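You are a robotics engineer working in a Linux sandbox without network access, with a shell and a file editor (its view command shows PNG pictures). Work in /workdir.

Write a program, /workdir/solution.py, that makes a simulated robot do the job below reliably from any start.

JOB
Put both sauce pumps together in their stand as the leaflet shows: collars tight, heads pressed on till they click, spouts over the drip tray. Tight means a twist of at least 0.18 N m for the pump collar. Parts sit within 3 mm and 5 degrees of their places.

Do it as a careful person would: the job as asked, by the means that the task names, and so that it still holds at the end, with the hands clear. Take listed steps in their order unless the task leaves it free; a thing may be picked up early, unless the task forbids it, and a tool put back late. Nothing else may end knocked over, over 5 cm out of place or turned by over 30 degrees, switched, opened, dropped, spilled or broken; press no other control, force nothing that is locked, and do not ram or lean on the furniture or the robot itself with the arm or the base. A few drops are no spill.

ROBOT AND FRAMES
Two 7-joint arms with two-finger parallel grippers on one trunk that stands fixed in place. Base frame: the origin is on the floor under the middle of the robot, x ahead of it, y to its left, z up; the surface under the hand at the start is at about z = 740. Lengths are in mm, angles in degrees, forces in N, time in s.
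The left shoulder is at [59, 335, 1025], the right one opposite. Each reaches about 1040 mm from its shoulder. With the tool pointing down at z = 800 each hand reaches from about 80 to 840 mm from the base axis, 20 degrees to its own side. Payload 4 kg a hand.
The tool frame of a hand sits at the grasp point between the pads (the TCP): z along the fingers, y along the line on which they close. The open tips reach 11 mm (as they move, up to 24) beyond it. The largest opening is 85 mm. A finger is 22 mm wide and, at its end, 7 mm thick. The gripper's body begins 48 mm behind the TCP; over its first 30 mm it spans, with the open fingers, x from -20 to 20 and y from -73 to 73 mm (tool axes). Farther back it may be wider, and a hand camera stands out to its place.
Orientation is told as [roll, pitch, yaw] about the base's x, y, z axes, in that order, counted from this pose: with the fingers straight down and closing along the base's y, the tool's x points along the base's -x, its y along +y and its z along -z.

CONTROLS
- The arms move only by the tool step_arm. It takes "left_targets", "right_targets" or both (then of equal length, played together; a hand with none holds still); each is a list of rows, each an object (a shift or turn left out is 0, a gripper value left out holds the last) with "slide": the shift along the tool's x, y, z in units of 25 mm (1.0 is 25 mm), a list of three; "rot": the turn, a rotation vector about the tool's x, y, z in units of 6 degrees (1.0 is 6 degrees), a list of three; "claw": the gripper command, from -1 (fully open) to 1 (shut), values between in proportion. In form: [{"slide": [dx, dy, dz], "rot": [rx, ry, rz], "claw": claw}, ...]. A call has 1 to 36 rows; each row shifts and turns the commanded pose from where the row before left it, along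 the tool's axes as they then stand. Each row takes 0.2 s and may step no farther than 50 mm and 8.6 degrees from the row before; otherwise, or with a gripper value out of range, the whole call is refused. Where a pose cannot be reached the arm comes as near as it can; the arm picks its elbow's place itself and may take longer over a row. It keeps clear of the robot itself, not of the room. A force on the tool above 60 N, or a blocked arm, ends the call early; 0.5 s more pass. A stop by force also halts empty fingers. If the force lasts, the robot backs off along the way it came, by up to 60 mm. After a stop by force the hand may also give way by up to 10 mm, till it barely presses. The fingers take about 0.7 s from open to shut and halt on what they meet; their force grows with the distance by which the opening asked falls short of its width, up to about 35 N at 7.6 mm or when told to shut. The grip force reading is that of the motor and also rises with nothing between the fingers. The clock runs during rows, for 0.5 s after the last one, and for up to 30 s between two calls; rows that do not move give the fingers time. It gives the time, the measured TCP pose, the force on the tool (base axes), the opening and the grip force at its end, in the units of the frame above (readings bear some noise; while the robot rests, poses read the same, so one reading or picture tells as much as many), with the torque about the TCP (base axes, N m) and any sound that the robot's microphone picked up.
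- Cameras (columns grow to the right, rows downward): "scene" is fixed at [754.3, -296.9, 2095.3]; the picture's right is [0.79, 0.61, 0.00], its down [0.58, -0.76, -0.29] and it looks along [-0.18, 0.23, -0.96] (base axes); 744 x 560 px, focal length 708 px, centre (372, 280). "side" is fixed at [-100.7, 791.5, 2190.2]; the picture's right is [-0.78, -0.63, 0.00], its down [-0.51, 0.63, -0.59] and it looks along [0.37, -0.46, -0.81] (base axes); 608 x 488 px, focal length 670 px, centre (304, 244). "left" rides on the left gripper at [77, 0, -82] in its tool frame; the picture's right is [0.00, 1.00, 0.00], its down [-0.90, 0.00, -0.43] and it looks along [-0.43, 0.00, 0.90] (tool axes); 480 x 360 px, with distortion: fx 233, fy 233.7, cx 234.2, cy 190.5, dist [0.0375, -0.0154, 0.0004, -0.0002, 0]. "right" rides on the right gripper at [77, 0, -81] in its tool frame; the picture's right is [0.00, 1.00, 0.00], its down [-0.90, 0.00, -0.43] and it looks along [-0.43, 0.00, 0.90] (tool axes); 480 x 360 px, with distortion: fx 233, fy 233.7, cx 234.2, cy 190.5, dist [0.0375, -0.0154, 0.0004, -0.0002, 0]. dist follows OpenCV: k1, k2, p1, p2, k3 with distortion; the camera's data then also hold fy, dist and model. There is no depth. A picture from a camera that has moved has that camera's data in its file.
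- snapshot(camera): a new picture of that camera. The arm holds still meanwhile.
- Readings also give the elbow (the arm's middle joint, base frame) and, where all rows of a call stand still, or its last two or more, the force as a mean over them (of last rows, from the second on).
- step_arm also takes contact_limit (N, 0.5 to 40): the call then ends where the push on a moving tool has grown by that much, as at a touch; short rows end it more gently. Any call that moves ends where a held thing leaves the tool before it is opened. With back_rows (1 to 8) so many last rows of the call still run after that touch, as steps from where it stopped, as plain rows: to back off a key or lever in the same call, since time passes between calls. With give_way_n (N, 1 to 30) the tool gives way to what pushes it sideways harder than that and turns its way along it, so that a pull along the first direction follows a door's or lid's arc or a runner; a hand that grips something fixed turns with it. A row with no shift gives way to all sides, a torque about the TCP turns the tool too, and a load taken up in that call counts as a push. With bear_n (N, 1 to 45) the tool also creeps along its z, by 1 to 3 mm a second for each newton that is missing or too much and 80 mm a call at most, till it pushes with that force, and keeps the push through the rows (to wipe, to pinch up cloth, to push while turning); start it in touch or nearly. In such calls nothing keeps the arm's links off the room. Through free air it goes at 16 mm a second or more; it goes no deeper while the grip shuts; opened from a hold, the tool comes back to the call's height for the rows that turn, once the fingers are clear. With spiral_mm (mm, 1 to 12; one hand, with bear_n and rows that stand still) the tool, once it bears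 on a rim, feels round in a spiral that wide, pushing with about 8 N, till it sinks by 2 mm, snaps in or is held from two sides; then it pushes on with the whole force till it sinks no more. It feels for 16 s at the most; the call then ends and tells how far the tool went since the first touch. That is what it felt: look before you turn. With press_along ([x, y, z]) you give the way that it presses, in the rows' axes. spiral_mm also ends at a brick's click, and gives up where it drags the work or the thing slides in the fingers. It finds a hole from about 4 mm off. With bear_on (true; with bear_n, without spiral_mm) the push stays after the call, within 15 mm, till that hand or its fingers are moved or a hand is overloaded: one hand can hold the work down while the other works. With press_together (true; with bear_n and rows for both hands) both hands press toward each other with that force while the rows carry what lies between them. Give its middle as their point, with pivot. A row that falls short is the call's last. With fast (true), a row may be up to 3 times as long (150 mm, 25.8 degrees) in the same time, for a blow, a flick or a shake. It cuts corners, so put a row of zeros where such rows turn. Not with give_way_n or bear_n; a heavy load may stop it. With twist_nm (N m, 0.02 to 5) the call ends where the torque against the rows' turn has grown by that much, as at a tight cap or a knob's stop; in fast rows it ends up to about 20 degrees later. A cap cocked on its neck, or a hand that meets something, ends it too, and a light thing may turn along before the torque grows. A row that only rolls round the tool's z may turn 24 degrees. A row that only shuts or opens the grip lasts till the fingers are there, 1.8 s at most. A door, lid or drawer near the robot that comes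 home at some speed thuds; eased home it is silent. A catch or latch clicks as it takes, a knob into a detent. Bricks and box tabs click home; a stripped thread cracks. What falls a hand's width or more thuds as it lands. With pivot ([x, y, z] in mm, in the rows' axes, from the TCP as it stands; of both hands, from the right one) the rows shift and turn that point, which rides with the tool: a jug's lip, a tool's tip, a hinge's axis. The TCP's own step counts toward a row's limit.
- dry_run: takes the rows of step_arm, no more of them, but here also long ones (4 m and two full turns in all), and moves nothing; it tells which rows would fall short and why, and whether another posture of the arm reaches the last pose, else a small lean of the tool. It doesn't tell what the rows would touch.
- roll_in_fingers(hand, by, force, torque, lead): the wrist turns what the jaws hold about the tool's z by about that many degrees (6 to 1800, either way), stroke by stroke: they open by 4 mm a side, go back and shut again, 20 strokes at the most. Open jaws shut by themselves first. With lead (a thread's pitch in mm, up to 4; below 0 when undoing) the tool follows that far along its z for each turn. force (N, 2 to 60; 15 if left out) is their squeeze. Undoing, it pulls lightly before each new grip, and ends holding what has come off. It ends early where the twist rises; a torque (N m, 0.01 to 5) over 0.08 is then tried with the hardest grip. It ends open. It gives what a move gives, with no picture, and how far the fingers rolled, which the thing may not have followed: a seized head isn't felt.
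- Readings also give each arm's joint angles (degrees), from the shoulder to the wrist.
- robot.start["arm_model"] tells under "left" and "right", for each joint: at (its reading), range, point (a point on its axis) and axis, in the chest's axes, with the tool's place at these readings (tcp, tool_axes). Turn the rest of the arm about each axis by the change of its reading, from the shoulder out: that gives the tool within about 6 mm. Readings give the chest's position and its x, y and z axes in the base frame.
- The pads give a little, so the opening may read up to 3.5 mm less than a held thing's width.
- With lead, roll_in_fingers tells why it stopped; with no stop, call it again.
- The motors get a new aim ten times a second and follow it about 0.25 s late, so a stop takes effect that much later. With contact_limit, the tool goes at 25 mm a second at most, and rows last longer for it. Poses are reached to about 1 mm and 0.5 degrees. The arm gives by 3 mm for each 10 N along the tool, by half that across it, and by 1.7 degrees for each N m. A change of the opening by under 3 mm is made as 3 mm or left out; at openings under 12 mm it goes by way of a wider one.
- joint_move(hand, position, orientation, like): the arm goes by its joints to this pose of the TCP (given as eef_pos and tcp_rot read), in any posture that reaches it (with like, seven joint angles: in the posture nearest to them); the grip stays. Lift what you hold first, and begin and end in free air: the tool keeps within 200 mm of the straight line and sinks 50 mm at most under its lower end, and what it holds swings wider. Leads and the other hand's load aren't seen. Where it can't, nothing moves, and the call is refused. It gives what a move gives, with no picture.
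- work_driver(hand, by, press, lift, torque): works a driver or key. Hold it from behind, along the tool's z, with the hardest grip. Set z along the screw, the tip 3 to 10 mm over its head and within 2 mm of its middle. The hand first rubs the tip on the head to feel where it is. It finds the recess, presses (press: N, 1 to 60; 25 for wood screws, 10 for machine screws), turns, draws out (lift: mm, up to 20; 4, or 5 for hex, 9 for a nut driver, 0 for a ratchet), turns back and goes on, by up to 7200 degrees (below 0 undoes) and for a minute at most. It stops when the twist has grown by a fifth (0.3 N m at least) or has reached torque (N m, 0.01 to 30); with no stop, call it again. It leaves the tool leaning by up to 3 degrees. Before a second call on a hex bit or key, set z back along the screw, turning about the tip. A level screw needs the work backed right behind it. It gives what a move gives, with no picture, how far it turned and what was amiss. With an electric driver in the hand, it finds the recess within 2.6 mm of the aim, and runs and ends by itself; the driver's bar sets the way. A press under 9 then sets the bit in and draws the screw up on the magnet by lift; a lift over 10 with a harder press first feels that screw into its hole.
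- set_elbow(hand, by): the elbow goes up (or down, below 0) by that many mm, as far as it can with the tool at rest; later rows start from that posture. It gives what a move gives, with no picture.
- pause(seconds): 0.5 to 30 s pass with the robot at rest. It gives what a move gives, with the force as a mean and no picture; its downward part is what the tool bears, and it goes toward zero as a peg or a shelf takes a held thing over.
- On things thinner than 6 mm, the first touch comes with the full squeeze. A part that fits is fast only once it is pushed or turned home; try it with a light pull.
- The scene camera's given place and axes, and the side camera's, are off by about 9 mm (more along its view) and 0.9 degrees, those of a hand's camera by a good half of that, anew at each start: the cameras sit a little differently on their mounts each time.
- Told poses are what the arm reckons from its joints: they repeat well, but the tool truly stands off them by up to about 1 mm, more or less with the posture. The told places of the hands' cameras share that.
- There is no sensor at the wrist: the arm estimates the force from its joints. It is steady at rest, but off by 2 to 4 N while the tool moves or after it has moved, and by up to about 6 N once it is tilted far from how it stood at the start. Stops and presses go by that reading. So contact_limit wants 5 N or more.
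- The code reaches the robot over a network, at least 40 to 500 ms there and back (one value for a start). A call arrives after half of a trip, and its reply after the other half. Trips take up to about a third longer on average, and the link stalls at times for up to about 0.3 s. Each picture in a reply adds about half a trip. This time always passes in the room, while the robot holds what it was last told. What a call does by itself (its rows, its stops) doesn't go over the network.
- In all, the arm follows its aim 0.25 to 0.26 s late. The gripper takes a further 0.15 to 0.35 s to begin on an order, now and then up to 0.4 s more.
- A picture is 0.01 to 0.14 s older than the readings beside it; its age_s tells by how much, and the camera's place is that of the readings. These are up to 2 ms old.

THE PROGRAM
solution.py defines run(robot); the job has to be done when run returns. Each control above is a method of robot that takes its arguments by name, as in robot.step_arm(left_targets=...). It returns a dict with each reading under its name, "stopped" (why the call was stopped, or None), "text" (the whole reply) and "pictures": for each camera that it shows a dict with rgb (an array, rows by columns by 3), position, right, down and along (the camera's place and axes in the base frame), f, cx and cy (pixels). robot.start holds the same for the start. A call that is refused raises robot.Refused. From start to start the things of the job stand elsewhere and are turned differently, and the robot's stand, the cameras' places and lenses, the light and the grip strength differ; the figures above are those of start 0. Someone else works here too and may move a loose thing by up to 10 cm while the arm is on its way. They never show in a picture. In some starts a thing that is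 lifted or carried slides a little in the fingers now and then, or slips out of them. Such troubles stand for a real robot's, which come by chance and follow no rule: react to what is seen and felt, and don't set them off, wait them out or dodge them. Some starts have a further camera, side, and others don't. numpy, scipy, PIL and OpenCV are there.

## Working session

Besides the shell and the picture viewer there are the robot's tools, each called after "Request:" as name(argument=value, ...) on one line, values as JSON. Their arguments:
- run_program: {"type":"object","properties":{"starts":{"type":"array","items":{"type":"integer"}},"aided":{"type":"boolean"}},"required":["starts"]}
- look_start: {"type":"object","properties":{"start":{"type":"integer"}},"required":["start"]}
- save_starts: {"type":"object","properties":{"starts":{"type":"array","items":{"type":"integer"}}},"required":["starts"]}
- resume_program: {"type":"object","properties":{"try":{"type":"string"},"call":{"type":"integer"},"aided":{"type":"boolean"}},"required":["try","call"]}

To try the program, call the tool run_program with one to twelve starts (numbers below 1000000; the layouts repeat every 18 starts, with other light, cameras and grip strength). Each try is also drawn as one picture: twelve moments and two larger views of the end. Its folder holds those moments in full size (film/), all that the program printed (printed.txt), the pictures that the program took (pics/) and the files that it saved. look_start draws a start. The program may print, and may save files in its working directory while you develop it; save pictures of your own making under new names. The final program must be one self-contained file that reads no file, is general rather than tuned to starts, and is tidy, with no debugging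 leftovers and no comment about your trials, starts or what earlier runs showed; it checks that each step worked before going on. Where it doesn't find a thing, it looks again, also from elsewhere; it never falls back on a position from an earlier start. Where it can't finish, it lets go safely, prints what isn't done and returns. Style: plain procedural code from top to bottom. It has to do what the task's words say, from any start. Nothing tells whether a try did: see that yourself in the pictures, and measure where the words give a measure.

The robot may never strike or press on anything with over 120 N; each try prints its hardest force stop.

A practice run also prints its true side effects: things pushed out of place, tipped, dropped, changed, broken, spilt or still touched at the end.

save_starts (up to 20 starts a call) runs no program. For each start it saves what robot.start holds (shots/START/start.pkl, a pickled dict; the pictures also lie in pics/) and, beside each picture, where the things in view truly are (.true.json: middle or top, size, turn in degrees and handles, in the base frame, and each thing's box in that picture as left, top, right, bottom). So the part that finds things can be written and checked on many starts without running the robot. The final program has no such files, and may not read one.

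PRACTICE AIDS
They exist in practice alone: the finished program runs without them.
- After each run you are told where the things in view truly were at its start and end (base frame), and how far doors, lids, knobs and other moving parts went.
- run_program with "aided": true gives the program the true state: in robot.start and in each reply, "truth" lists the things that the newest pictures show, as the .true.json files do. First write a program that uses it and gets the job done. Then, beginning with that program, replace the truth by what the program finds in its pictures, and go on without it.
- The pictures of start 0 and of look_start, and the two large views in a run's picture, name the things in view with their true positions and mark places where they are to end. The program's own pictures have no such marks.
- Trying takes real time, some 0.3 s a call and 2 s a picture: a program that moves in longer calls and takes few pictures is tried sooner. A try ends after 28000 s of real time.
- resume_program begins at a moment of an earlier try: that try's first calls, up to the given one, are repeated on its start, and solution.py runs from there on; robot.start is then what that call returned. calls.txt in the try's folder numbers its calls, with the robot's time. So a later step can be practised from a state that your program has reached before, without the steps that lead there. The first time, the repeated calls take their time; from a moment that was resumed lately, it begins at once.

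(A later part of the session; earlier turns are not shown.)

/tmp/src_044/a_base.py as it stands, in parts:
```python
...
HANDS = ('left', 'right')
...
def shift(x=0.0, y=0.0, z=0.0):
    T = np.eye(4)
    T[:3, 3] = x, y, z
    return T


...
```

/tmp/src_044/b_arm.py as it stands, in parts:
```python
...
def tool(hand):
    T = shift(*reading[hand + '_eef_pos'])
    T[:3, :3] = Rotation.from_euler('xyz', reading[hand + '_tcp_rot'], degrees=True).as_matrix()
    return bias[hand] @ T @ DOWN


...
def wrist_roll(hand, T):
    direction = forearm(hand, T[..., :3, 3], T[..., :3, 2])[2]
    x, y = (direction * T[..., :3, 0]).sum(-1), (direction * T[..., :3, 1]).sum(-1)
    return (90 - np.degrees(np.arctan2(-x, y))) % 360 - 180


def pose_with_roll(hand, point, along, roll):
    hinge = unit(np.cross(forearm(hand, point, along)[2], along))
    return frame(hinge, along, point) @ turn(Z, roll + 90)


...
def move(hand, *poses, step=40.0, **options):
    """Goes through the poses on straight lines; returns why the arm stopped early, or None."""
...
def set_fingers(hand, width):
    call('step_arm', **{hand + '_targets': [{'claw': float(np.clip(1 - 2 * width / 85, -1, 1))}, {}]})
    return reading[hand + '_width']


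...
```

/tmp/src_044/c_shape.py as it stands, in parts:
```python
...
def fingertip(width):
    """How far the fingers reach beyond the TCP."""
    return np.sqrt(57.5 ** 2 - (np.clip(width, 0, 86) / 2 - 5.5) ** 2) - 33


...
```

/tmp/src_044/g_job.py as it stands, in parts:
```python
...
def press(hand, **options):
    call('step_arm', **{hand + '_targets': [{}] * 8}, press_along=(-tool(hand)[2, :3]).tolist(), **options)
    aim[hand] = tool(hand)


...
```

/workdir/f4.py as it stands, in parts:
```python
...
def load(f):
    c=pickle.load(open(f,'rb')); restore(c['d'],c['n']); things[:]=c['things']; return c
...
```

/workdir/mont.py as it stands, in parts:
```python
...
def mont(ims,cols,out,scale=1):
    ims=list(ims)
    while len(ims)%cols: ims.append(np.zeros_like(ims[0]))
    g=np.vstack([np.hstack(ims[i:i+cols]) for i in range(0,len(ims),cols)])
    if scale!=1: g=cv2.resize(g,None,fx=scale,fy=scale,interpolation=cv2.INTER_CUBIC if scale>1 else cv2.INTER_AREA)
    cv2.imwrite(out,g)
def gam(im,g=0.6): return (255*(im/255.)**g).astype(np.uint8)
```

View /workdir/v/a.png

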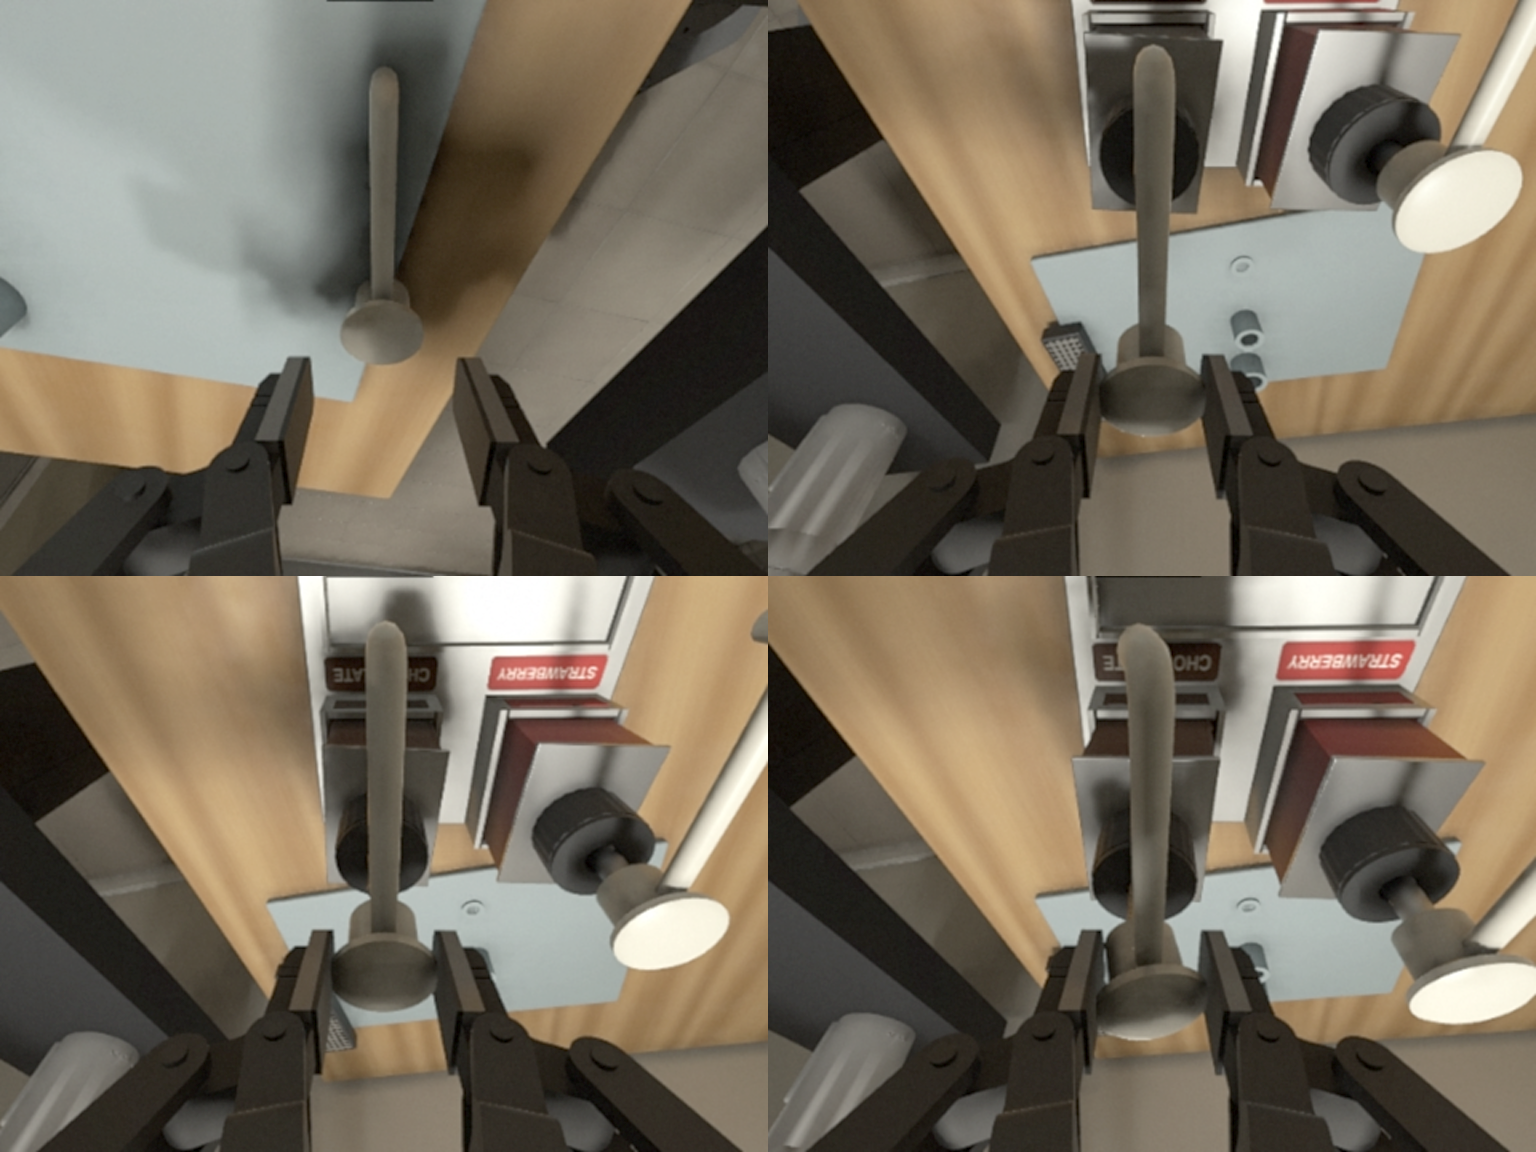

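```bash
cd /workdir && ls runs/045_start305/pics; python3 - <<'EOF'
import cv2,numpy as np,glob,json
from mont import *
fs=sorted(glob.glob('runs/045_start305/pics/*.png'))
ims=[]
for f in fs[-2:]:
    im=gam(cv2.imread(f),0.7); c=json.load(open(f[:-4]+'.json'))
    if 'side' in f:
        q=np.array([c['right'],c['down'],c['along']])@(np.array([504,-31,880])-c['position']); u=q[:2]/q[2]*c['f']+[c['cx'],c['cy']]
        im=cv2.getRectSubPix(cv2.resize(im,None,fx=6,fy=6,interpolation=cv2.INTER_CUBIC),(768,576),tuple(float(x) for x in u*6))
    else: im=cv2.resize(im,None,fx=1.6,fy=1.6,interpolation=cv2.INTER_CUBIC)
    ims.append(im)
mont(ims,2,'v/a.png')
for f in sorted(glob.glob('runs/045_start305/pics/*.true.json'))[-2:]:
    for t in json.load(open(f)):
        if isinstance(t,dict) and 'head' in t.get('name',''): print(f,t)
EOF
cat src/f_plan.py
```

```text
470_left.json
470_left.png
471_side.json
471_side.png

# ---------------------------------------------------------------- room to move

held = {}       # while something is carried: the grip, the part and how it sits in the tool frame
misses = []     # the tool poses at which a grip has failed
hand_models = {}
OPENING = 13    # how much wider than a part the fingers open


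def hand_model(width, spare=0):
    """The hand as it closes on something this wide, with its pads short of that by spare."""
    key = round(width), spare
    if key not in hand_models:
        hand_models[key] = shape(gripper(key[0] + spare, min(key[0] + OPENING, 85)), 1000)
    return hand_models[key]


def gap_to(model, T, points):
    """The least distance between a hand at this pose and any of the points, up to 25."""
    local = apply(inv(T), points)
    local = local[(local[:, 2] < 50) & (abs(local[:, 1]) < 100) & (abs(local[:, 0] - 22) < 103)]
    return min(clearance(model, local).min(), 25) if len(local) else 25


def gap_to_room(model, T):
    return min(gap_to(model, T, room['clutter']), apply(T, model['corners'])[:, 1].min() - room['wall'])


def gap(model, T, points):
    """The least distance between a hand and the points, the room, the table and what lies flat on it."""
    corners = apply(T, model['corners'])
    return min(gap_to(model, T, points), gap_to_room(model, T), (corners[:, 2] - ground(corners, 2)).min())


def obstacles(near, *but):
    """Points of the things round a place, and of the edges of the flat ones close to it."""
    points = np.vstack([bulk(t) for t in things if all(t is not other for other in but)])
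    rims = np.vstack([apply(t['T'], p) for t in things if t['kind'] in FLAT for p, _ in SHAPE[t['kind']]['creases']])
    return np.vstack([points[(points[:, 2] > TABLE + 11) & (norm(points[:, :2] - near[:2], axis=1) < 380)],
                      rims[norm(rims - near, axis=1) < 110]])


def travel_level():
    return max([TABLE + 115] + [bulk(t)[:, 2].max() for t in things if t is not held.get('part')]) + 18


def raised(T, points, level):
    """Each pose lifted till all of these points of the tool frame lie over the level."""
    T = T.copy()
    T[..., 2, 3] = np.maximum(T[..., 2, 3], level - (T[..., 2, :3] @ points.T).min(-1))
    return T


def route(hand, start, goal, model, points, roll=None):
    """Up from the start, over all things and clear of the room, and down to the goal."""
    level = travel_level()
    first, last = raised(start, points, level), raised(goal, points, level)
    way = [first]
    for T in sweep(hand, first, last, roll)[:-1]:
        T = raised(T, points, level)
        for _ in range(12):
            if min(gap_to_room(model, T) - 12, apply(T, points)[:, 1].min() - room['wall'] - 12) > 0:
                break
            T = shift(*10 * unit((np.array([420, 0, 0]) - T[:3, 3]) * [1, 1, 0])) @ T
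        way.append(T)
    return way + [last, goal]


def carried(hand):
    """The hand as it is now, and its outermost points together with those of its load."""
    if held.get('hand') != hand:
        model = hand_model(reading[hand + '_width'] - OPENING)
        return model, model['corners']
    model = hand_model(reading[hand + '_width'])
    return model, np.vstack([model['corners'], apply(held['sits'], SHAPE[held['part']['kind']]['bulk'])])


def travel(hand, goal, tries=4):
    """The elbow strays as the hand turns; the right arm, which has the wall beside it, goes in legs to set it back."""
    way = route(hand, aim[hand], goal, *carried(hand), SIDE[hand] * reading[hand + '_joint angles'][6])
    turning = sum(norm(motion(inv(a) @ b)[3:] * [2.5, 2.5, 1]) for a, b in zip(way, way[1:]))
    for leg in np.array_split(way, 1 + int(turning / 110) * (hand == 'right')):
        stopped = move(hand, *leg)
        keep_elbow_up(hand)
        if stopped:
            break
    if stopped and 'left the tool' not in stopped:
        if not tries:
            raise GiveUp('the %s arm was stopped on its way' % hand)
        move(hand, shift(*unit(np.array([420, 0, 1200]) - aim[hand][:3, 3]) * 50) @ aim[hand])
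        travel(hand, goal, tries - 1)


def camera_over(x, y, z, yaw, lean):
    """The tool pose that brings the camera to a point; with a lean of 25 it looks straight down."""
    return shift(x, y, z) @ turn(Z, yaw) @ turn(Y, lean) @ DOWN @ shift(-77, 0, 82)


def park(hand):
    T = camera_over(410, 340 * SIDE[hand], 1110, 180, 0)
    if norm(T - aim[hand]) > 10:
        travel(hand, T)


def take_turn(hand):
    """Clears the table for this hand."""
    park(OTHER[hand])


# ---------------------------------------------------------------- grips

STANDOFF = 55   # how far back along the fingers a grip begins
MEETING_STANDOFF = 90   # the same where one hand takes a part from the other


def grips(kind, point, width, yaws, tilts, depths, extra=0, axis=np.eye(4)):
    """Ways to hold a part, each with the tool's pose in the part's frame.

    The pads touch at the point, where the part is this wide, one of the depths behind the fingertips.
    The hand is tilted off the z of axis by an angle between the two tilts, and turned about it by one of the yaws.
    """
    found = []
    for yaw, tilt, depth in itertools.product(yaws, range(-165, 181, 15), depths):
        T = shift(*point) @ axis @ turn(Z, yaw) @ turn(Y, tilt) @ DOWN @ shift(z=depth - fingertip(width))
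        if tilts[0] <= abs(tilt) <= tilts[1] and gap_to(hand_model(width, 4), T, SHAPE[kind]['bulk']) > 1.2:
            found.append(dict(T=T, width=width, point=np.array(point, float),
                              price=min(angle(abs(T[:3, 2]), Z) / 20, 3) + depths[0] - depth + extra))
    return found


# The grips with which a part is set into its place, and further ones for taking it up when it has fallen over.
JAR_GRIPS = grips('strawberry jar', (0, 0, 67), 54, [90], (0, 60), [12]) + \
    grips('strawberry jar', (0, 0, 67), 74, [0], (0, 60), [12], 2)
GRIPS = {
    'strawberry jar': JAR_GRIPS,
    'chocolate jar': JAR_GRIPS,
    'lid': grips('lid', (0, 0, 19), 32, range(0, 180, 15), (0, 30), [8, 5]),
    'barrel': grips('barrel', (0, 0, 89), 29.5, [0], (0, 75), [8, 5]),
    'ball': [g for x in (0, 5, -5, 8, -8) for g in grips('ball', (x, 0, 0), 14, [0], (0, 0), [4.5, 3], abs(x) / 3)],
    'plunger': grips('plunger', (0, 0, 83), 11, [0], (0, 90), [10, 6]),
    'collar': grips('collar', (0, 0, 17), 42, [0], (0, 60), [9, 6]),
    'head': grips('head', (0, 0, 24), 33.5, range(0, 360, 15), (0, 45), [11, 7]),
    'tray': grips('tray', (64, 0, 16.5), 41, [0, 180], (45, 60), [4]) +
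    [g for x in (0, 45) for g in grips('tray', (x, 0, 12), 41, [0], (0, 15), [6])],
}
ANY, ACROSS, LENGTHWISE = (0, 180), (45, 135), turn(X, 90)
JAR_RESCUES = [g for side in (-1, 0, 1) for x, y, width, yaw in ((0, 25, 54, 90), (15, 0, 74, 0)) for z in (12, 66)
               for g in grips('strawberry jar', (side * x, side * y, z), width, [yaw], (45, 180), [12], 1)]
RESCUES = {
    'strawberry jar': JAR_RESCUES,
    'chocolate jar': JAR_RESCUES,
    'lid': [g for y in (0, 24, -24) for g in grips('lid', (0, y, 7), 58, [90], (135, 180), [6], abs(y) / 8)] +
    grips('lid', (0, 0, 7), 78, [0], (135, 180), [6], 3) + grips('lid', (0, 0, 2), 47, [90], (180, 180), [2.5], 4),
    'barrel': [g for z in (12, 28, 44, 60, 72) for g in grips('barrel', (0, 0, z), 22, [0], (45, 180), [7, 3], abs(z - 44) / 16 + 1)],
    'ball': [],
    'plunger': [g for z in (20, 36, 48, 80, 88) for g in grips('plunger', (0, 0, z), 11.5, [0], ACROSS, [5, 2.5], 2)] +
    grips('plunger', (0, 0, 7), 12.8, [0], (60, 180), [5], 4),
    'collar': grips('collar', (0, 0, 9), 42, [0], (120, 180), [9]) + grips('collar', (0, 0, 13), 42, [0], (75, 105), [6], 2) +
    grips('collar', (0, 0, 13.3), 26.6, [0], (0, 0), [-3], 3, LENGTHWISE),
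    'head': grips('head', (0, 0, 7), 23.4, range(0, 360, 30), (75, 180), [6]) +
    [g for y in (-35, -60) for g in grips('head', (0, y, 16), 7.6, range(0, 360, 15), (90, 90), [5, 2.5], 2, LENGTHWISE)] +
    grips('head', (0, 0, 13.1), 26.3, [0], ANY, [2], 3, LENGTHWISE),
    'tray': [g for x in (20, 50) for g in grips('tray', (x, 0, 6), 41, [0], (135, 180), [6], x / 25)] +
    [g for x in (-45, 0, 45) for g in grips('tray', (x, 0, 8.5), 17, [0], ANY, [-6], 2, LENGTHWISE) if abs(g['T'][1, 2]) > 0.8],
}


def symmetries(kind):
    """The turns that leave a part as it is."""
    step, tilts = (8, (0, -15, 15, -30, 30)) if kind == 'ball' else (KINDS[kind][1] or 15, (0,))
    return np.array([turn(Z, a) @ turn(Y, tilt) for a in range(0, 360, step) for tilt in tilts])


def holds(part, pose, choices, seated=False, without=None):
    """For each of the numbered grips, the ways to hold the part at this pose, on the table or in its place.

    Each way has the tool's pose, the poses in which the hand comes and goes over all things, empty and loaded,
    and the poses close to things that it passes. They are sorted by their strain.
    """
    found, level, kind = {}, travel_level(), part['kind']
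    turns, centre = symmetries(kind), middle(body(kind, pose))
    points = obstacles(centre, part, without)
    for number, grip in choices.items():
        hand, model, T = grip['hand'], hand_model(grip['width']), pose @ turns @ grip['T']
        barred = T[:, 2, 2] > 0.1 if seated else (T[:, 2, 2] > -0.4) | (SIDE[hand] * T[:, 1, 3] < -130)
        if barred.all():
            continue
        load = np.vstack([model['corners'], apply(inv(grip['T']), SHAPE[kind]['corners'])])
        back, waiting = T @ shift(z=-STANDOFF), T.copy()
        close = [T, shift(z=45) @ T]
        if seated:
            waiting[:, :3, 3] -= 45 * pose[:3, 1] if kind == 'tray' else 40 * unit(T[:, :3, 0] * [1, 1, 0])
            close = [T] + [shift(z=z) @ P for P in (back, waiting) for z in (15, 60, 105) if kind == 'tray']
        clear = [raised(back, model['corners'], level), raised(waiting, load, level), raised(T, load, level)]
        cost = strain(hand, np.array([T, back] + clear)).max(0) + 2 * (1 + T[:, 2, 2]) + grip['price'] / 2
        cost += 2 * sum((norm(T[:, :3, 3] - miss[:3, 3], axis=1) < 20) & (abs(T[:, :3, 1] @ miss[:3, 1]) > 0.9) for miss in misses)
        cost += ((abs(wrist_roll(hand, T) - wrist_roll(hand, clear[0])) - 25).clip(0) / 15) ** 2
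        cost[barred] = np.inf
        ways = [dict(strain=cost[i], kind=kind, grip=grip, model=model, points=points, pose=pose @ turns[i], symmetry=turns[i],
                     tool=T[i], empty=clear[0][i], loaded=clear[1][i], close=[P[i] for P in close], clear=[P[i] for P in clear])
                for i in np.argsort(cost) if cost[i] < np.inf]
        if ways:
            found[number] = ways
    return found


def crowding(way):
    """The price of how near the hand comes to things on this way."""
    least = 25
    for T in way['close']:
        least = min(least, gap(way['model'], T, way['points']))
        if least < room['least gap']:
            return np.inf
    least = min([least] + [gap_to_room(way['model'], T) - 4 for T in way['clear']])
    return np.inf if least < room['least gap'] else 12 * np.exp(-least / 3)


def cheapest(ways):
    best = dict(price=np.inf)
    for way in ways:
        if way['strain'] >= best['price'] - 0.3:
            break
        if 'price' not in way:
            way['price'] = way['strain'] + crowding(way)
        best = min(best, way, key=lambda w: w['price'])
    return best


def joined(part, starts, ends, count):
    """The cheapest plans that take a part from one pose to another with one grip."""
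    plans = []
    for least, choice in sorted((starts[c][0]['strain'] + ends[c][0]['strain'], c) for c in starts if c in ends):
        if len(plans) >= count and least >= plans[count - 1]['price']:
            break
        start = cheapest(starts[choice])
        end = cheapest(ends[choice]) if start['price'] < np.inf else start
        if end['price'] < np.inf:
            plans.append(dict(price=start['price'] + end['price'], part=part, start=start, end=end))
            plans.sort(key=lambda plan: plan['price'])
    return plans


def feasible(plan):
    """Asks the robot whether the arm can go the whole way of a plan."""
    a, b = plan['start'], plan['end']
    hand = a['grip']['hand']
    take_turn(hand)
    there = sweep(hand, aim[hand], a['empty'], SIDE[hand] * reading[hand + '_joint angles'][6])
    across = sweep(hand, a['loaded'], b['loaded'])
    return in_reach(hand, there[::1 + len(there) // 12] + [a['empty'], a['tool'], a['loaded']] +
                    across[::1 + len(across) // 12] + [b['loaded'], b['tool'], b['empty']])


def free_places(part, rest=(0, 0), apart=25):
    """Poses in which the part would lie in this way, level and apart from all else, in no particular order."""
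    kind = part['kind']
    standing = np.vstack([bulk(t) for t in things if t is not part])
    standing = cKDTree(np.vstack([standing[standing[:, 2] > TABLE + 12], bulk(things[0]), room['clutter']])[:, :2])
    lying = resting(kind, rest) @ shift(z=2 * (kind == 'ball'))
    for x, y, yaw in np.random.default_rng(0).permutation(lattice(range(340, 661, 40), range(-340, 341, 40), range(0, 360, 20))):
        pose = shift(x, y, TABLE) @ turn(Z, yaw) @ lying
        points = apply(pose, SHAPE[kind]['inside'])
        if points[:, 0].min() > room['near'] + 15 and standing.query(points[:, :2])[0].min() > apart:
            under = ground(np.vstack([points + offset for offset in lattice((-7, 7), (-7, 7), [0])]))
            if np.ptp(under) == 0:
                yield shift(z=under[0] - TABLE) @ pose


def numbered(choices):
    return dict(enumerate(dict(grip, hand=hand) for grip in choices for hand in HANDS))


def takings(part, without=None):
    """The ways to take a part up as it lies."""
    return holds(part, part['T'], numbered(GRIPS[part['kind']] + RESCUES[part['kind']]), without=without)


def usable(options):
    """The grips that have a free way."""
    return {number: ways[0]['grip'] for number, ways in options.items() if cheapest(ways)['price'] < np.inf}


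def detours(part, starts, ends):
    """Plans that stand a part where it can be taken anew for the goal."""
    takes, gives = {n: grip for n, grip in usable(starts).items() if grip['T'][2, 2] < -0.4}, usable(ends)
    plans = []
    for pose in itertools.islice(free_places(part), 400 * bool(takes and gives)):
        first = joined(part, starts, holds(part, pose, takes), 1)
        second = joined(part, holds(part, pose, gives), ends, 1) if first else []
        plans += [dict(first[0], price=first[0]['price'] + plan['price'], detour=True) for plan in second[:1]]
        if len(plans) > 20:
            break
    return plans


def clearings(part, starts, ends=None):
    """Plans that only move a part to where it has more room."""
    takes, plans = usable(starts), []
    for rest in KINDS[part['kind']][2] * bool(takes):
        for pose in itertools.islice(free_places(part, rest, 40), 60):
            plans += [dict(plan, detour=True) for plan in joined(part, starts, holds(part, pose, takes), 1)[:1]]
        if plans:
            break
    return plans


def unblockings(part, starts, ends):
    """Plans that move a neighbour without which the part could be taken."""
    for other in loose(neighbours(part, 150)):
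        plans = clearings(other, takings(other)) if usable(takings(part, other)) else []
        if plans:
            return plans
    return []


def meeting(start):
    """The best pose in the air at which the other hand can take a part that is held in this way, and its grip."""
    giver, kind = start['grip']['hand'], start['kind']
    poses = np.array([pose_with_roll(giver, np.array([540, 60, 1050]), unit(np.array([x, -SIDE[giver], z])), roll)
                      for x, z, roll in lattice((-0.3, 0, 0.3, 0.7), (-0.7, -0.3, 0, 0.2), range(-135, 136, 15))])
    own, choices = strain(giver, poses), []
    for grip, symmetry in itertools.product(GRIPS[kind], symmetries(kind)[::1 if KINDS[kind][1] else 2]):
        across = inv(start['grip']['T']) @ symmetry @ grip['T']
        if across[2, 2] < 0.4 and grip['price'] < 2.5:
            taking = np.array([poses @ across, poses @ across @ shift(z=-MEETING_STANDOFF)])
            cost = own + strain(OTHER[giver], taking).max(0) + grip['price'] + 2 * (1 + across[2, 2])
            choices.append((np.where(SIDE[giver] * taking[0, :, 1, 2] > 0.2, cost, np.inf), grip, symmetry, across))
    for cost, grip, symmetry, across in sorted(choices, key=lambda choice: choice[0].min()):
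        model = hand_model(grip['width'])
        if cost.min() < np.inf and gap_to(start['model'], inv(across), model['bulk']) > 5:
            for i in np.argsort(cost)[:12]:
                both = (start['model'], poses[i]), (model, poses[i] @ across @ shift(z=-MEETING_STANDOFF))
                if all(gap_to_room(m, T) > 15 and apply(T, m['corners'])[:, 2].min() > TABLE + 190 for m, T in both):
                    return dict(price=cost[i], symmetry=symmetry, grip=dict(grip, hand=OTHER[giver]),
                                tool=poses[i], loaded=poses[i], empty=poses[i])
    return dict(price=np.inf)


def handovers(part, starts, ends):
    """Plans that turn a part over by passing it to the other hand."""
    plans = []
    for start in sorted((cheapest(ways) for ways in starts.values()), key=lambda way: way['price'])[:25]:
        end = meeting(start) if start['price'] < np.inf and len(plans) < 5 else dict(price=np.inf)
        if end['price'] < np.inf:
            plans.append(dict(price=start['price'] + end['price'], part=part, start=start, end=end, handover=True))
    return plans


def dragging(part):
    """The best way to drag a part into the open under the shut fingertips: the hand and its poses at the start and the end."""
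    points, model = bulk(part), hand_model(0)
    top = min(points[points[:, 2] > points[:, 2].max() - 1.5], key=lambda point: norm(point - middle(part)))
    near = obstacles(top, part)
    standing = cKDTree(np.vstack([near, room['clutter']])[:, :2])

    def freedom(offset):
        moved = points[:, :2] + offset[:2]
        spaces = np.min([standing.query(moved)[0], moved[:, 0] - room['near'], moved[:, 1] - room['wall']], 0)
        return 0.02 * norm(middle(part) + offset - [450, 0, TABLE]) + np.exp(-spaces / 15).mean() * 40

    pull = min((turn(Z, a)[:3, 0] for a in range(0, 360, 15)), key=lambda d: sum(freedom(far * d) for far in (10, 20, 35)))
    ways = []
    for hand, (x, y, roll) in itertools.product(HANDS, lattice(*[(-0.5, -0.3, -0.15, 0, 0.15, 0.3, 0.5)] * 2, range(-120, 121, 20))):
        along = unit(np.array([x, y, -1]))
        T = pose_with_roll(hand, top - 5 * pull - fingertip(0) * along, along, roll)
        close = np.array([T, shift(*34 * pull) @ T])
        clear = raised(close, model['corners'], travel_level())
        cost = strain(hand, np.vstack([close, clear])).max() + 6 * np.hypot(x, y) - 2 * abs(T[:3, 0] @ pull)
        ways.append(dict(strain=cost, hand=hand, model=model, points=near, close=close, clear=clear))
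    return cheapest(sorted(ways, key=lambda way: way['strain']))


def make_plan(parts, goal, least_gap):
    """The best way to bring one of the parts to the goal; else to where it can be taken anew; else to make room for it."""
    room['least gap'] = least_gap
    options = [(part, takings(part), holds(part, goal, numbered(GRIPS[part['kind']]), True)) for part in parts]
    for planner in (lambda *option: joined(*option, 8), detours, handovers, clearings, unblockings):
        for plan in sorted([plan for option in options for plan in planner(*option)], key=lambda plan: plan['price'])[:30]:
            if feasible(plan):
                return plan
    return None
```

View /workdir/v/a.png

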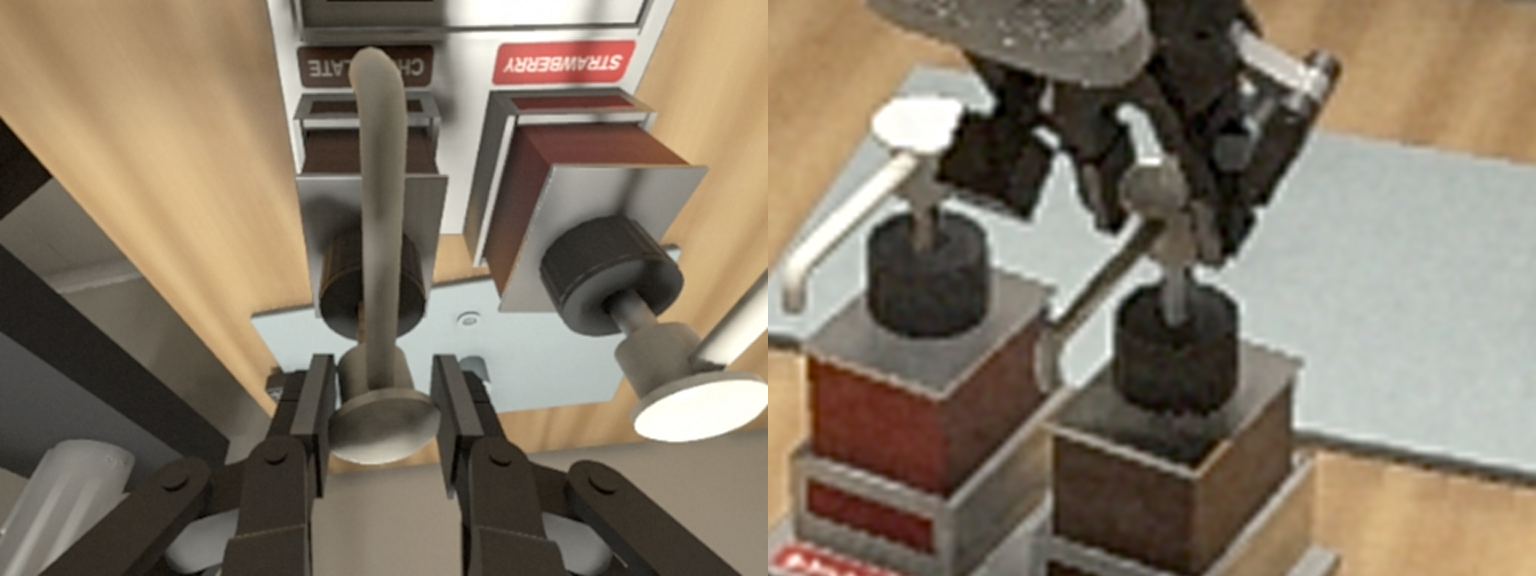

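```bash
cd /workdir && cat dev.py && cat res.py && cat > f61.py <<'EOF'
import pickle,glob,os,re
for d in sorted(glob.glob('runs/0[23][0-9]_start*')+glob.glob('runs/04[0-9]_start*')):
    f=d+'/log.pkl'
    if not os.path.exists(f): continue
    try: L=pickle.load(open(f,'rb'))
    except Exception as e: continue
    out=[]
    for i,(n,k,r) in enumerate(L):
        if n=='step_arm' and isinstance(r,dict):
            t=r.get('text','')
            c='snap' in t or 'click' in t
            b=k.get('bear_n')
            if b in (18,24,30,14) or c or (b==10 and k.get('spiral_mm')):
                out.append(('%s'%(b or 'mv'))+('s' if k.get('spiral_mm') else '')+('*' if c else ''))
    print(os.path.basename(d),' '.join(out))
EOF
python3 f61.py > /tmp/heads.txt; wc -l /tmp/heads.txt; cut -d' ' -f2- /tmp/heads.txt | sort | uniq -c | sort -rn | head -50
```

```text
# ======== development wrapper
import pickle, time as _time, os as _os, json as _json, traceback as _tb
np.set_printoptions(suppress=True, linewidth=200, precision=1)
_run = run
LOG = []
INHAND = []
_TR = open('trace.txt', 'w')
_S = dict(depth=0, pics=0, truth=[], base=0, resumed=False)
_KIND = {'pump stand':'stand','jar lid':'lid','pump barrel':'barrel','valve ball':'ball','pump plunger':'plunger','pump collar':'collar','pump head':'head','drip tray':'tray','strawberry jar':'strawberry jar','chocolate jar':'chocolate jar'}
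_MID = {'stand':(0,0,22.5),'lid':(0,0,12),'barrel':(0,0,46.5),'ball':(0,0,0),'plunger':(0,0,51),'collar':(0,0,13.3),'head':(0,-36,13.3),'tray':(0,0,9.5),'strawberry jar':(0,0,39),'chocolate jar':(0,0,39)}
def _n(): return len(LOG) - 1 + _S['base']
def tr(*a, out=False):
    s = '%4d p%-3d %6.1f ' % (_n(), _S['pics'], reading.get('time', 0)) + '  ' * _S['depth'] + ' '.join(str(x) for x in a)
    _TR.write(s + '\n'); _TR.flush()
    if out: print(s)
def _d(t):
    if t is None or 'T' not in t: return str(t)
    k = t['kind']; c = apply(t['T'], np.array(_MID.get(k, (0, 0, 0)), float))
    yaw = np.degrees(np.arctan2(t['T'][1, 0], t['T'][0, 0]))
    s = '%s %s yaw %.0f tilt %.1f sc %.2f' % (k, c, yaw, angle(t['T'][:3, 2], Z), t.get('score', 0))
    c2 = [q for q in _S['truth'] or [] if _KIND.get(q['name']) == k]
    if c2:
        q = min(c2, key=lambda q: norm(np.array(q['centre']) - c))
        s += ' | err %s tyaw %s ttilt %s' % (c - q['centre'], q.get('yaw'), q.get('tilt'))
    return s
def _forced(rb, kw):
    h = held['hand']; rows = kw.get(h + '_targets')
    if not rows or len(rows) < 6: return rb.step_arm(**kw)
    k = int(_S['rng'].integers(1, len(rows) - 2)); _S['drop'] = False
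    r = rb.step_arm(**{h + '_targets': rows[:k] + [dict(rows[k], claw=-1.0)] + rows[k + 1:k + 3]})
    r = dict(r, **rb.step_arm(**{h + '_targets': [{'claw': 1.0}, {}]})); r['stopped'] = 'FORCED: the held thing left the tool'
    return r
_pk = pick
def pick(part, way):
    r = _pk(part, way)
    if r and _os.path.exists('/workdir/force.json') and _S.get('fresh'):
        _S['fresh'] = False
        _S['drop'] = _S['rng'].random() < _json.load(open('/workdir/force.json')).get(part['kind'].split()[-1], 0)
    return r
def _wrap(rb):
    class W:
        start = rb.start
        Refused = rb.Refused
        def __getattr__(self, name):
            def f(**kw):
                r = _forced(rb, kw) if name == 'step_arm' and _S.get('drop') and held else getattr(rb, name)(**kw)
                LOG.append((name, kw, {k: ({c: {a: b for a, b in p.items() if a != 'rgb'} for c, p in v.items()} if k == 'pictures' else v) for k, v in r.items()}))
                if name == 'snapshot':
                    _S['pics'] += 1
                    _S['truth'] = r.get('truth', [])
                txt = r.get('text', '')
                heard = [l for l in txt.split('\n') if 'heard' in l]
                if r.get('stopped') or heard or name in ('roll_in_fingers', 'set_elbow') or 'bear_n' in kw:
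                    h = kw.get('hand') or ('left' if 'left_targets' in kw else 'right')
                    tr('!', name, h, {k: v for k, v in kw.items() if 'targets' not in k and k not in ('hand', 'press_along')}, str(r.get('stopped'))[:90], heard, r.get(h + '_eef_pos'), 'F', r.get(h + '_contact_force'), 'w', r.get(h + '_width'))
                return r
            return f
    return W()
def _trace(name, before=None, after=None):
    g = globals(); f = g[name]
    def w(*a, **k):
        if before: tr('>', name, before(*a, **k))
        _S['depth'] += 1; c = _time.process_time()
        try: r = f(*a, **k)
        finally: _S['depth'] -= 1
        if after: tr('<', name, after(r, *a, **k), '' if _time.process_time() - c < 2 else 'cpu %.0f' % (_time.process_time() - c))
        return r
    g[name] = w
def _plan(p):
    if not p: return 'NONE'
    g = p['start']['grip']
    return '%s price %.1f tilt %.0f w %.0f %s at %s' % (g['hand'], p['price'], angle(g['T'][:3, 2], -Z), g['width'], 'CLEARING DETOUR ' + p['part']['kind'] if p.get('clearing') else 'DETOUR' if p.get('detour') else 'HANDOVER' if p.get('handover') else '', middle(p['part']))
_trace('refit', None, lambda r, t, *a, **k: '%s %s' % (r, _d(t)))
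_trace('search', None, lambda r, *a: _d(r))
_trace('comb', None, lambda r, k, p, *a: '%s edges %s at %s' % (_d(r), r['edges'], p))
_trace('make_plan', None, lambda r, *a: _plan(r))
_f0 = fit_in_hand
def fit_in_hand(*a, **k):
    h0 = held['sits'].copy(); r = _f0(*a, **k); c = SHAPE[held['part']['kind']]['middle']
    INHAND.append((_S['pics'], held['part']['kind'], h0, held['point'], held['sits'].copy()))
    tr('in hand', 'moved(tool)', apply(held['sits'], c) - apply(h0, c), motion(held['sits'] @ inv(h0))[3:], 'w', reading[held['hand'] + '_width'], _d(held['part']))
    return r
for _name in ('pick', 'insert', 'tighten', 'put_down', 'ball_inside', 'in_place'):
    _trace(_name, lambda *a, **k: '', lambda r, *a, **k: str(r) + ' w %s %s' % (reading['left_width'], reading['right_width']))
_trace('aim_spout', None, lambda r, p: _d(p['head']))
_fs, _ww = follow_stand, wrong_way_up
def follow_stand(*a):
    r = _fs(*a)
    if r: tr('STAND MOVED', _d(things[0]), out=True)
    return r
def wrong_way_up(part, views):
    r = _ww(part, views)
    if r: tr('WRONG WAY UP, now', _d(part), out=True)
    return r
_trace('unscrew', lambda *a: '')
_trace('drag_out', lambda p: _d(p))
_trace('dragging', None, lambda r, p: str((r.get('hand'), r['price'], [T[:3, 3] for T in r.get('close', [])], r.get('close', np.zeros((1, 4, 4)))[0][:3, 2])))
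_trace('look_for', lambda *a, **k: 'missing %s' % missing(), lambda r, *a, **k: 'missing %s' % missing())
_trace('hand_over', lambda *a: '', lambda r, *a: str(held.get('hand')))
_trace('calibrate_cameras', None, lambda r: _d(r) + ' ' + str([mount[h][:3, 3] for h in HANDS] + [bias[h][:3, 3] for h in HANDS]))
_STATE = ('things', 'room', 'mount', 'bias', 'wood', 'aim', 'held', 'pumps', 'backdrop', 'dropped')
_install = install
def install(kind, pump):
    if _S['resumed'] and kind.split()[-1] in pump: return
    pickle.dump({k: globals()[k] for k in _STATE if k != 'backdrop'}, open('state%d.pkl' % _n(), 'wb'))
    if not _os.path.exists('backdrop.pkl'): pickle.dump([{k: v[k] for k in ('hand', 'K', 'own', 'tool', 'paints', 'lines', 'rgb', 'fingers')} for v in backdrop], open('backdrop.pkl', 'wb'))
    tr('== install', kind)
    n, t = _n(), reading['time']; _S['fresh'] = True
    _install(kind, pump)
    _S['sum'] = _S.get('sum', '') + ' %s:%d' % (kind[:3], reading['time'] - t)
def run(rb):
    global prepare
    t0 = _time.time(); _S['rng'] = np.random.default_rng(int(abs(sum(rb.start['left_eef_pos']) + sum(rb.start['right_eef_pos'])) * 10) + int(np.asarray(rb.start['pictures']['scene']['rgb']).sum() % 9973) if 'scene' in rb.start.get('pictures', {}) else 1)
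    LOG.append(('start', {}, {k: v for k, v in rb.start.items() if k != 'pictures'}))
    if rb.start['time'] > 1 and _os.path.exists('/workdir/resume.json'):
        d, n, _ = min(_json.load(open('/workdir/resume.json')), key=lambda e: abs(e[2] - rb.start['time']))
        st = pickle.load(open('%s/state%d.pkl' % (d, n), 'rb'))
        st['backdrop'] = pickle.load(open(d + '/backdrop.pkl', 'rb'))
        _S['base'], _S['resumed'] = n, True
        def prepare():
            globals().update(st); aim.update({h: tool(h) for h in HANDS})
            last_seen.update({k: body(k, min((tool(h) for h in HANDS), key=lambda T: abs(T[1, 3]))) for k in NEEDED})
            for p, s in zip(pumps, ('strawberry', 'chocolate')): p['sauce'] = s
    try:
        _run(_wrap(rb))
    except Exception:
        tr(_tb.format_exc()); raise
    finally:
        pickle.dump(LOG, open('log.pkl', 'wb')); pickle.dump(INHAND, open('inhand.pkl', 'wb'))
        print(_S.get('sum', ''), '| real', round(_time.time() - t0), 'cpu', round(_time.process_time()), 'calls', len(LOG))
# res.py kind index run...: writes resume.json for the index-th install of kind in these runs
import sys,json,glob,re
kind,idx=sys.argv[1],int(sys.argv[2]); out=[]
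for r in sys.argv[3:]:
    d=glob.glob('/workdir/runs/'+r)[0]
    l=[x.split() for x in open(d+'/trace.txt',errors='ignore') if '== install' in x and kind in x][idx]
    out.append([d,int(l[0]),float(l[2])]); print(d,l[0],l[2])
json.dump(out,open('/workdir/resume.json','w'))
115 /tmp/heads.txt
     31 18* 14 18* 14
     20 
      8 18* 18*
      8 18 24* 14 18* 14
      6 18* 14 18 24* 14
      6 18* 14
      6 10s 18* 14 18* 14
      3 10s 18* 14 10s 18* 14
      2 18* 14 18* 14 10s
      2 10s 18 24* 14 18* 14
      2 10s 10s 10s 18* 14 18* 14
      2 10s 10s 10s
      1 18* 18* 18 24 30
      1 18* 14 18 24* 14 10s
      1 18* 14 10s 18* 14
      1 18* 14 10s 18 24* 14 10s
      1 18* 14 10s 10s 18* 14 10s
      1 18* 14 10s 10s 10s 18* 14
      1 18* 14 10s
      1 18*
      1 18 24 30* 14 18* 14
      1 18 24 30 18* 14 10s 18* 14
      1 10s 18* 18*
      1 10s 18* 14 18 24* 14
      1 10s 18*
      1 10s 18 24 30 10s 18* 14 18* 14
      1 10s 10s 18* 14 18* 14
      1 10s 10s 18* 14 18 24* 14
      1 10s 10s 10s 10s 10s 10s 10s 10s 10s 10s 10s 10s 10s 10s 10s 10s 10s 10s 10s 10s 10s 10s 10s 10s
      1 10s 10s 10s 10s 10s 10s 10s 10s 10s 10s 10s 10s 10s 10s 10s 10s 10s 10s 10s 10s 10s
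      1 10s
```

```bash
cd /workdir && cat > /tmp/exp_tail.py <<'EOF'

def show(tag):
    r = reading
    heard = [l for l in r['text'].split('\n') if 'heard' in l]
    print(tag, r['left_eef_pos'], r['left_tcp_rot'], 'F', r['left_contact_force'], 'M', r['left_torque'], 'w', r['left_width'], r.get('stopped'), heard)
def truth(tag):
    r = robot.snapshot(camera='side')
    print(tag, [(t['name'], t['centre'], t.get('yaw'), t.get('tilt')) for t in r.get('truth', []) if t['name'] in ('pump head', 'jar lid') and t['centre'][0] < 550])
def run(rb):
    global robot
    robot = rb
    reading.update(rb.start); aim.update({h: tool(h) for h in HANDS})
    show('start'); truth('start')
    h = 'left'
    for f in (18, 24, 30):
        press(h, bear_n=f); show(f); truth(f)
    set_fingers(h, 46.5); show('open'); truth('open')
    move(h, aim[h] @ shift(z=-55)); truth('back')
    set_fingers(h, 0)
    T = pose_with_roll(h, np.array([503.5, -30, 882 + 26.3 + fingertip(0)]), -Z, wrist_roll(h, aim[h]))
    move(h, shift(z=35) @ T)
    move(h, shift(z=10) @ T, T, step=10, contact_limit=6); show('touch')
    for f in (14, 20, 26, 32):
        press(h, bear_n=f); show(f); truth(f)
    set_fingers(h, 53); move(h, aim[h] @ shift(z=-30)); truth('end'); robot.snapshot(camera='left')
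EOF
cat src/*.py /tmp/exp_tail.py > solution.py; grep -n "'head'" src/c_shape.py src/a_base.py src/e_find.py
```

```text
src/c_shape.py:164:    'head': shape([rod(11.7, 0, 22), rod(17, 22, 26.3), pipe(3.8, (0, -11.7, 17), (0, -83.6, 14.3)),
src/e_find.py:72:    'head': ('pale', 360, [(0, 0), (180, 0), (0, 76), (0, -76)]),
src/e_find.py:176:    return thing['kind'] != 'head' and cv2.pointPolygonTest(feet, middle(thing)[:2], True) < -6
src/e_find.py:185:    base = under.min() if kind == 'head' else ground(middle(level)[None])
```

Request:
resume_program(try="044_start305", call=414, aided=true)

```text
start 305: the program ran to its end; ended at 1060 s after 26 calls; force stops 0; side effects: none; picture: runs/046_start305/film.png
truly, at the start (base frame, mm): pump stand middle [558.0, -5.0, 762.0], turned 167.0 degrees; strawberry jar middle [729.0, 289.0, 786.0], turned 62.0 degrees; jar lid middle [674.0, 186.0, 762.0], turned -110.0 degrees; pump barrel middle [425.0, 316.0, 796.0], turned 93.0 degrees; valve ball middle [423.0, 142.0, 757.0], turned -103.0 degrees; pump plunger middle [489.0, 323.0, 801.0], turned 149.0 degrees; chocolate jar middle [661.0, -367.0, 786.0], turned -48.0 degrees; jar lid middle [669.0, -227.0, 762.0], turned -58.0 degrees; pump barrel middle [551.0, -399.0, 786.0], turned -32.0 degrees; valve ball middle [555.0, -199.0, 757.0], turned -24.0 degrees; pump plunger middle [554.0, -239.0, 801.0], turned -91.0 degrees; drip tray middle [381.0, -281.0, 759.0], turned -88.0 degrees; pump collar middle [498.0, 132.0, 761.0], turned 83.0 degrees; pump head middle [386.0, 232.0, 763.0], turned 14.0 degrees; pump collar middle [484.0, -161.0, 763.0], turned -11.0 degrees; pump head middle [478.0, -268.0, 763.0], turned -1.0 degrees
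truly, at the end (base frame, mm): pump stand middle [559.0, -5.0, 762.0], turned 167.0 degrees; strawberry jar middle [598.0, -51.0, 787.0], turned -14.0 degrees; jar lid middle [505.0, -32.0, 832.0], turned 167.0 degrees; pump plunger middle [504.0, -31.0, 842.0], turned 112.0 degrees; chocolate jar middle [504.0, -31.0, 787.0], turned -13.0 degrees; jar lid middle [598.0, -51.0, 832.0], turned -15.0 degrees; pump plunger middle [598.0, -50.0, 842.0], turned -77.0 degrees; drip tray middle [381.0, -281.0, 759.0], turned -88.0 degrees; pump collar middle [598.0, -51.0, 846.0], turned 18.0 degrees; pump head middle [513.0, 4.0, 895.0], turned 166.0 degrees; pump collar middle [505.0, -32.0, 846.0], turned -69.0 degrees; pump head middle [606.0, -14.0, 895.0], turned 168.0 degrees; pump parts board middle [539.0, -239.0, 759.0], turned -91.0 degrees; pump parts board middle [540.0, 245.0, 759.0], turned -90.0 degrees
start [505.2, -22.6, 923.8] [0.0, -18.6, -103.2] F [1.2, 0.7, -1.5] M [0.02, 0.22, -0.07] w 33.6 stopped in row 4 (left hand): the force on the tool changed by as much as was asked; the commanded pose now lies on the row's line, as far along as the tool got []
start [('jar lid', [504.0, -31.0, 832.0], 165.0, 0), ('pump head', [512.0, 7.0, 897.0], 167.0, 7)]
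18 [506.7, -23.6, 922.9] [0.4, -19.3, -103.5] F [-2.0, 5.0, 17.6] M [-0.28, 0.57, -0.04] w 33.6 None []
18 [('jar lid', [505.0, -31.0, 832.0], 166.0, 1), ('pump head', [513.0, 5.0, 896.0], 167.0, 8)]
24 [507.4, -24.7, 920.4] [1.0, -19.6, -103.8] F [-1.1, 3.9, 22.4] M [-0.46, 0.51, -0.15] w 33.6 None []
24 [('jar lid', [504.0, -32.0, 832.0], 166.0, 0), ('pump head', [513.0, 5.0, 896.0], 167.0, 8)]
30 [508.7, -25.7, 910.6] [1.5, -19.8, -103.8] F [0.3, 3.0, 26.0] M [-0.62, 0.32, -0.24] w 33.6 None []
30 [('jar lid', [504.0, -32.0, 832.0], 166.0, 0), ('pump head', [514.0, 4.0, 898.0], 166.0, 9)]
open [509.0, -25.6, 910.2] [1.7, -19.7, -103.8] F [1.2, 0.5, 0.5] M [-0.01, 0.26, -0.2] w 46.8 None []
open [('jar lid', [504.0, -31.0, 832.0], 166.0, 0), ('pump head', [513.0, 5.0, 900.0], 166.0, 2)]
back [('jar lid', [504.0, -31.0, 832.0], 166.0, 0), ('pump head', [513.0, 5.0, 900.0], 166.0, 2)]
touch [503.4, -30.8, 938.2] [0.0, -0.1, -124.7] F [0.3, 2.1, -0.6] M [-0.42, 0.27, -0.23] w 0.0 stopped in row 5 (left hand): the force on the tool changed by as much as was asked; the commanded pose now lies on the row's line, as far along as the tool got []
14 [504.6, -31.4, 937.2] [0.5, -0.2, -124.7] F [-1.2, 2.0, 14.2] M [-0.2, 0.36, 0.01] w 0.0 None []
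14 [('jar lid', [504.0, -31.0, 832.0], 166.0, 0), ('pump head', [513.0, 4.0, 900.0], 166.0, 4)]
20 [504.1, -31.0, 933.1] [0.6, -0.2, -124.6] F [-3.7, 4.3, 20.3] M [-0.28, 0.38, -0.12] w 0.0 None ['heard: snap']
20 [('jar lid', [505.0, -31.0, 832.0], 167.0, 0), ('pump head', [513.0, 4.0, 895.0], 166.0, 1)]
26 [504.4, -31.4, 933.1] [0.7, -0.2, -124.6] F [-5.0, 5.3, 26.2] M [-0.23, 0.44, -0.12] w 0.0 None []
26 [('jar lid', [505.0, -32.0, 832.0], 167.0, 0), ('pump head', [514.0, 4.0, 895.0], 166.0, 1)]
32 [504.7, -31.6, 932.9] [0.8, -0.2, -124.6] F [-6.2, 6.3, 32.3] M [-0.22, 0.44, -0.12] w 0.0 None []
32 [('jar lid', [505.0, -32.0, 832.0], 167.0, 0), ('pump head', [514.0, 3.0, 895.0], 166.0, 1)]
end [('jar lid', [505.0, -32.0, 832.0], 167.0, 0), ('pump head', [513.0, 4.0, 895.0], 166.0, 0)]
```

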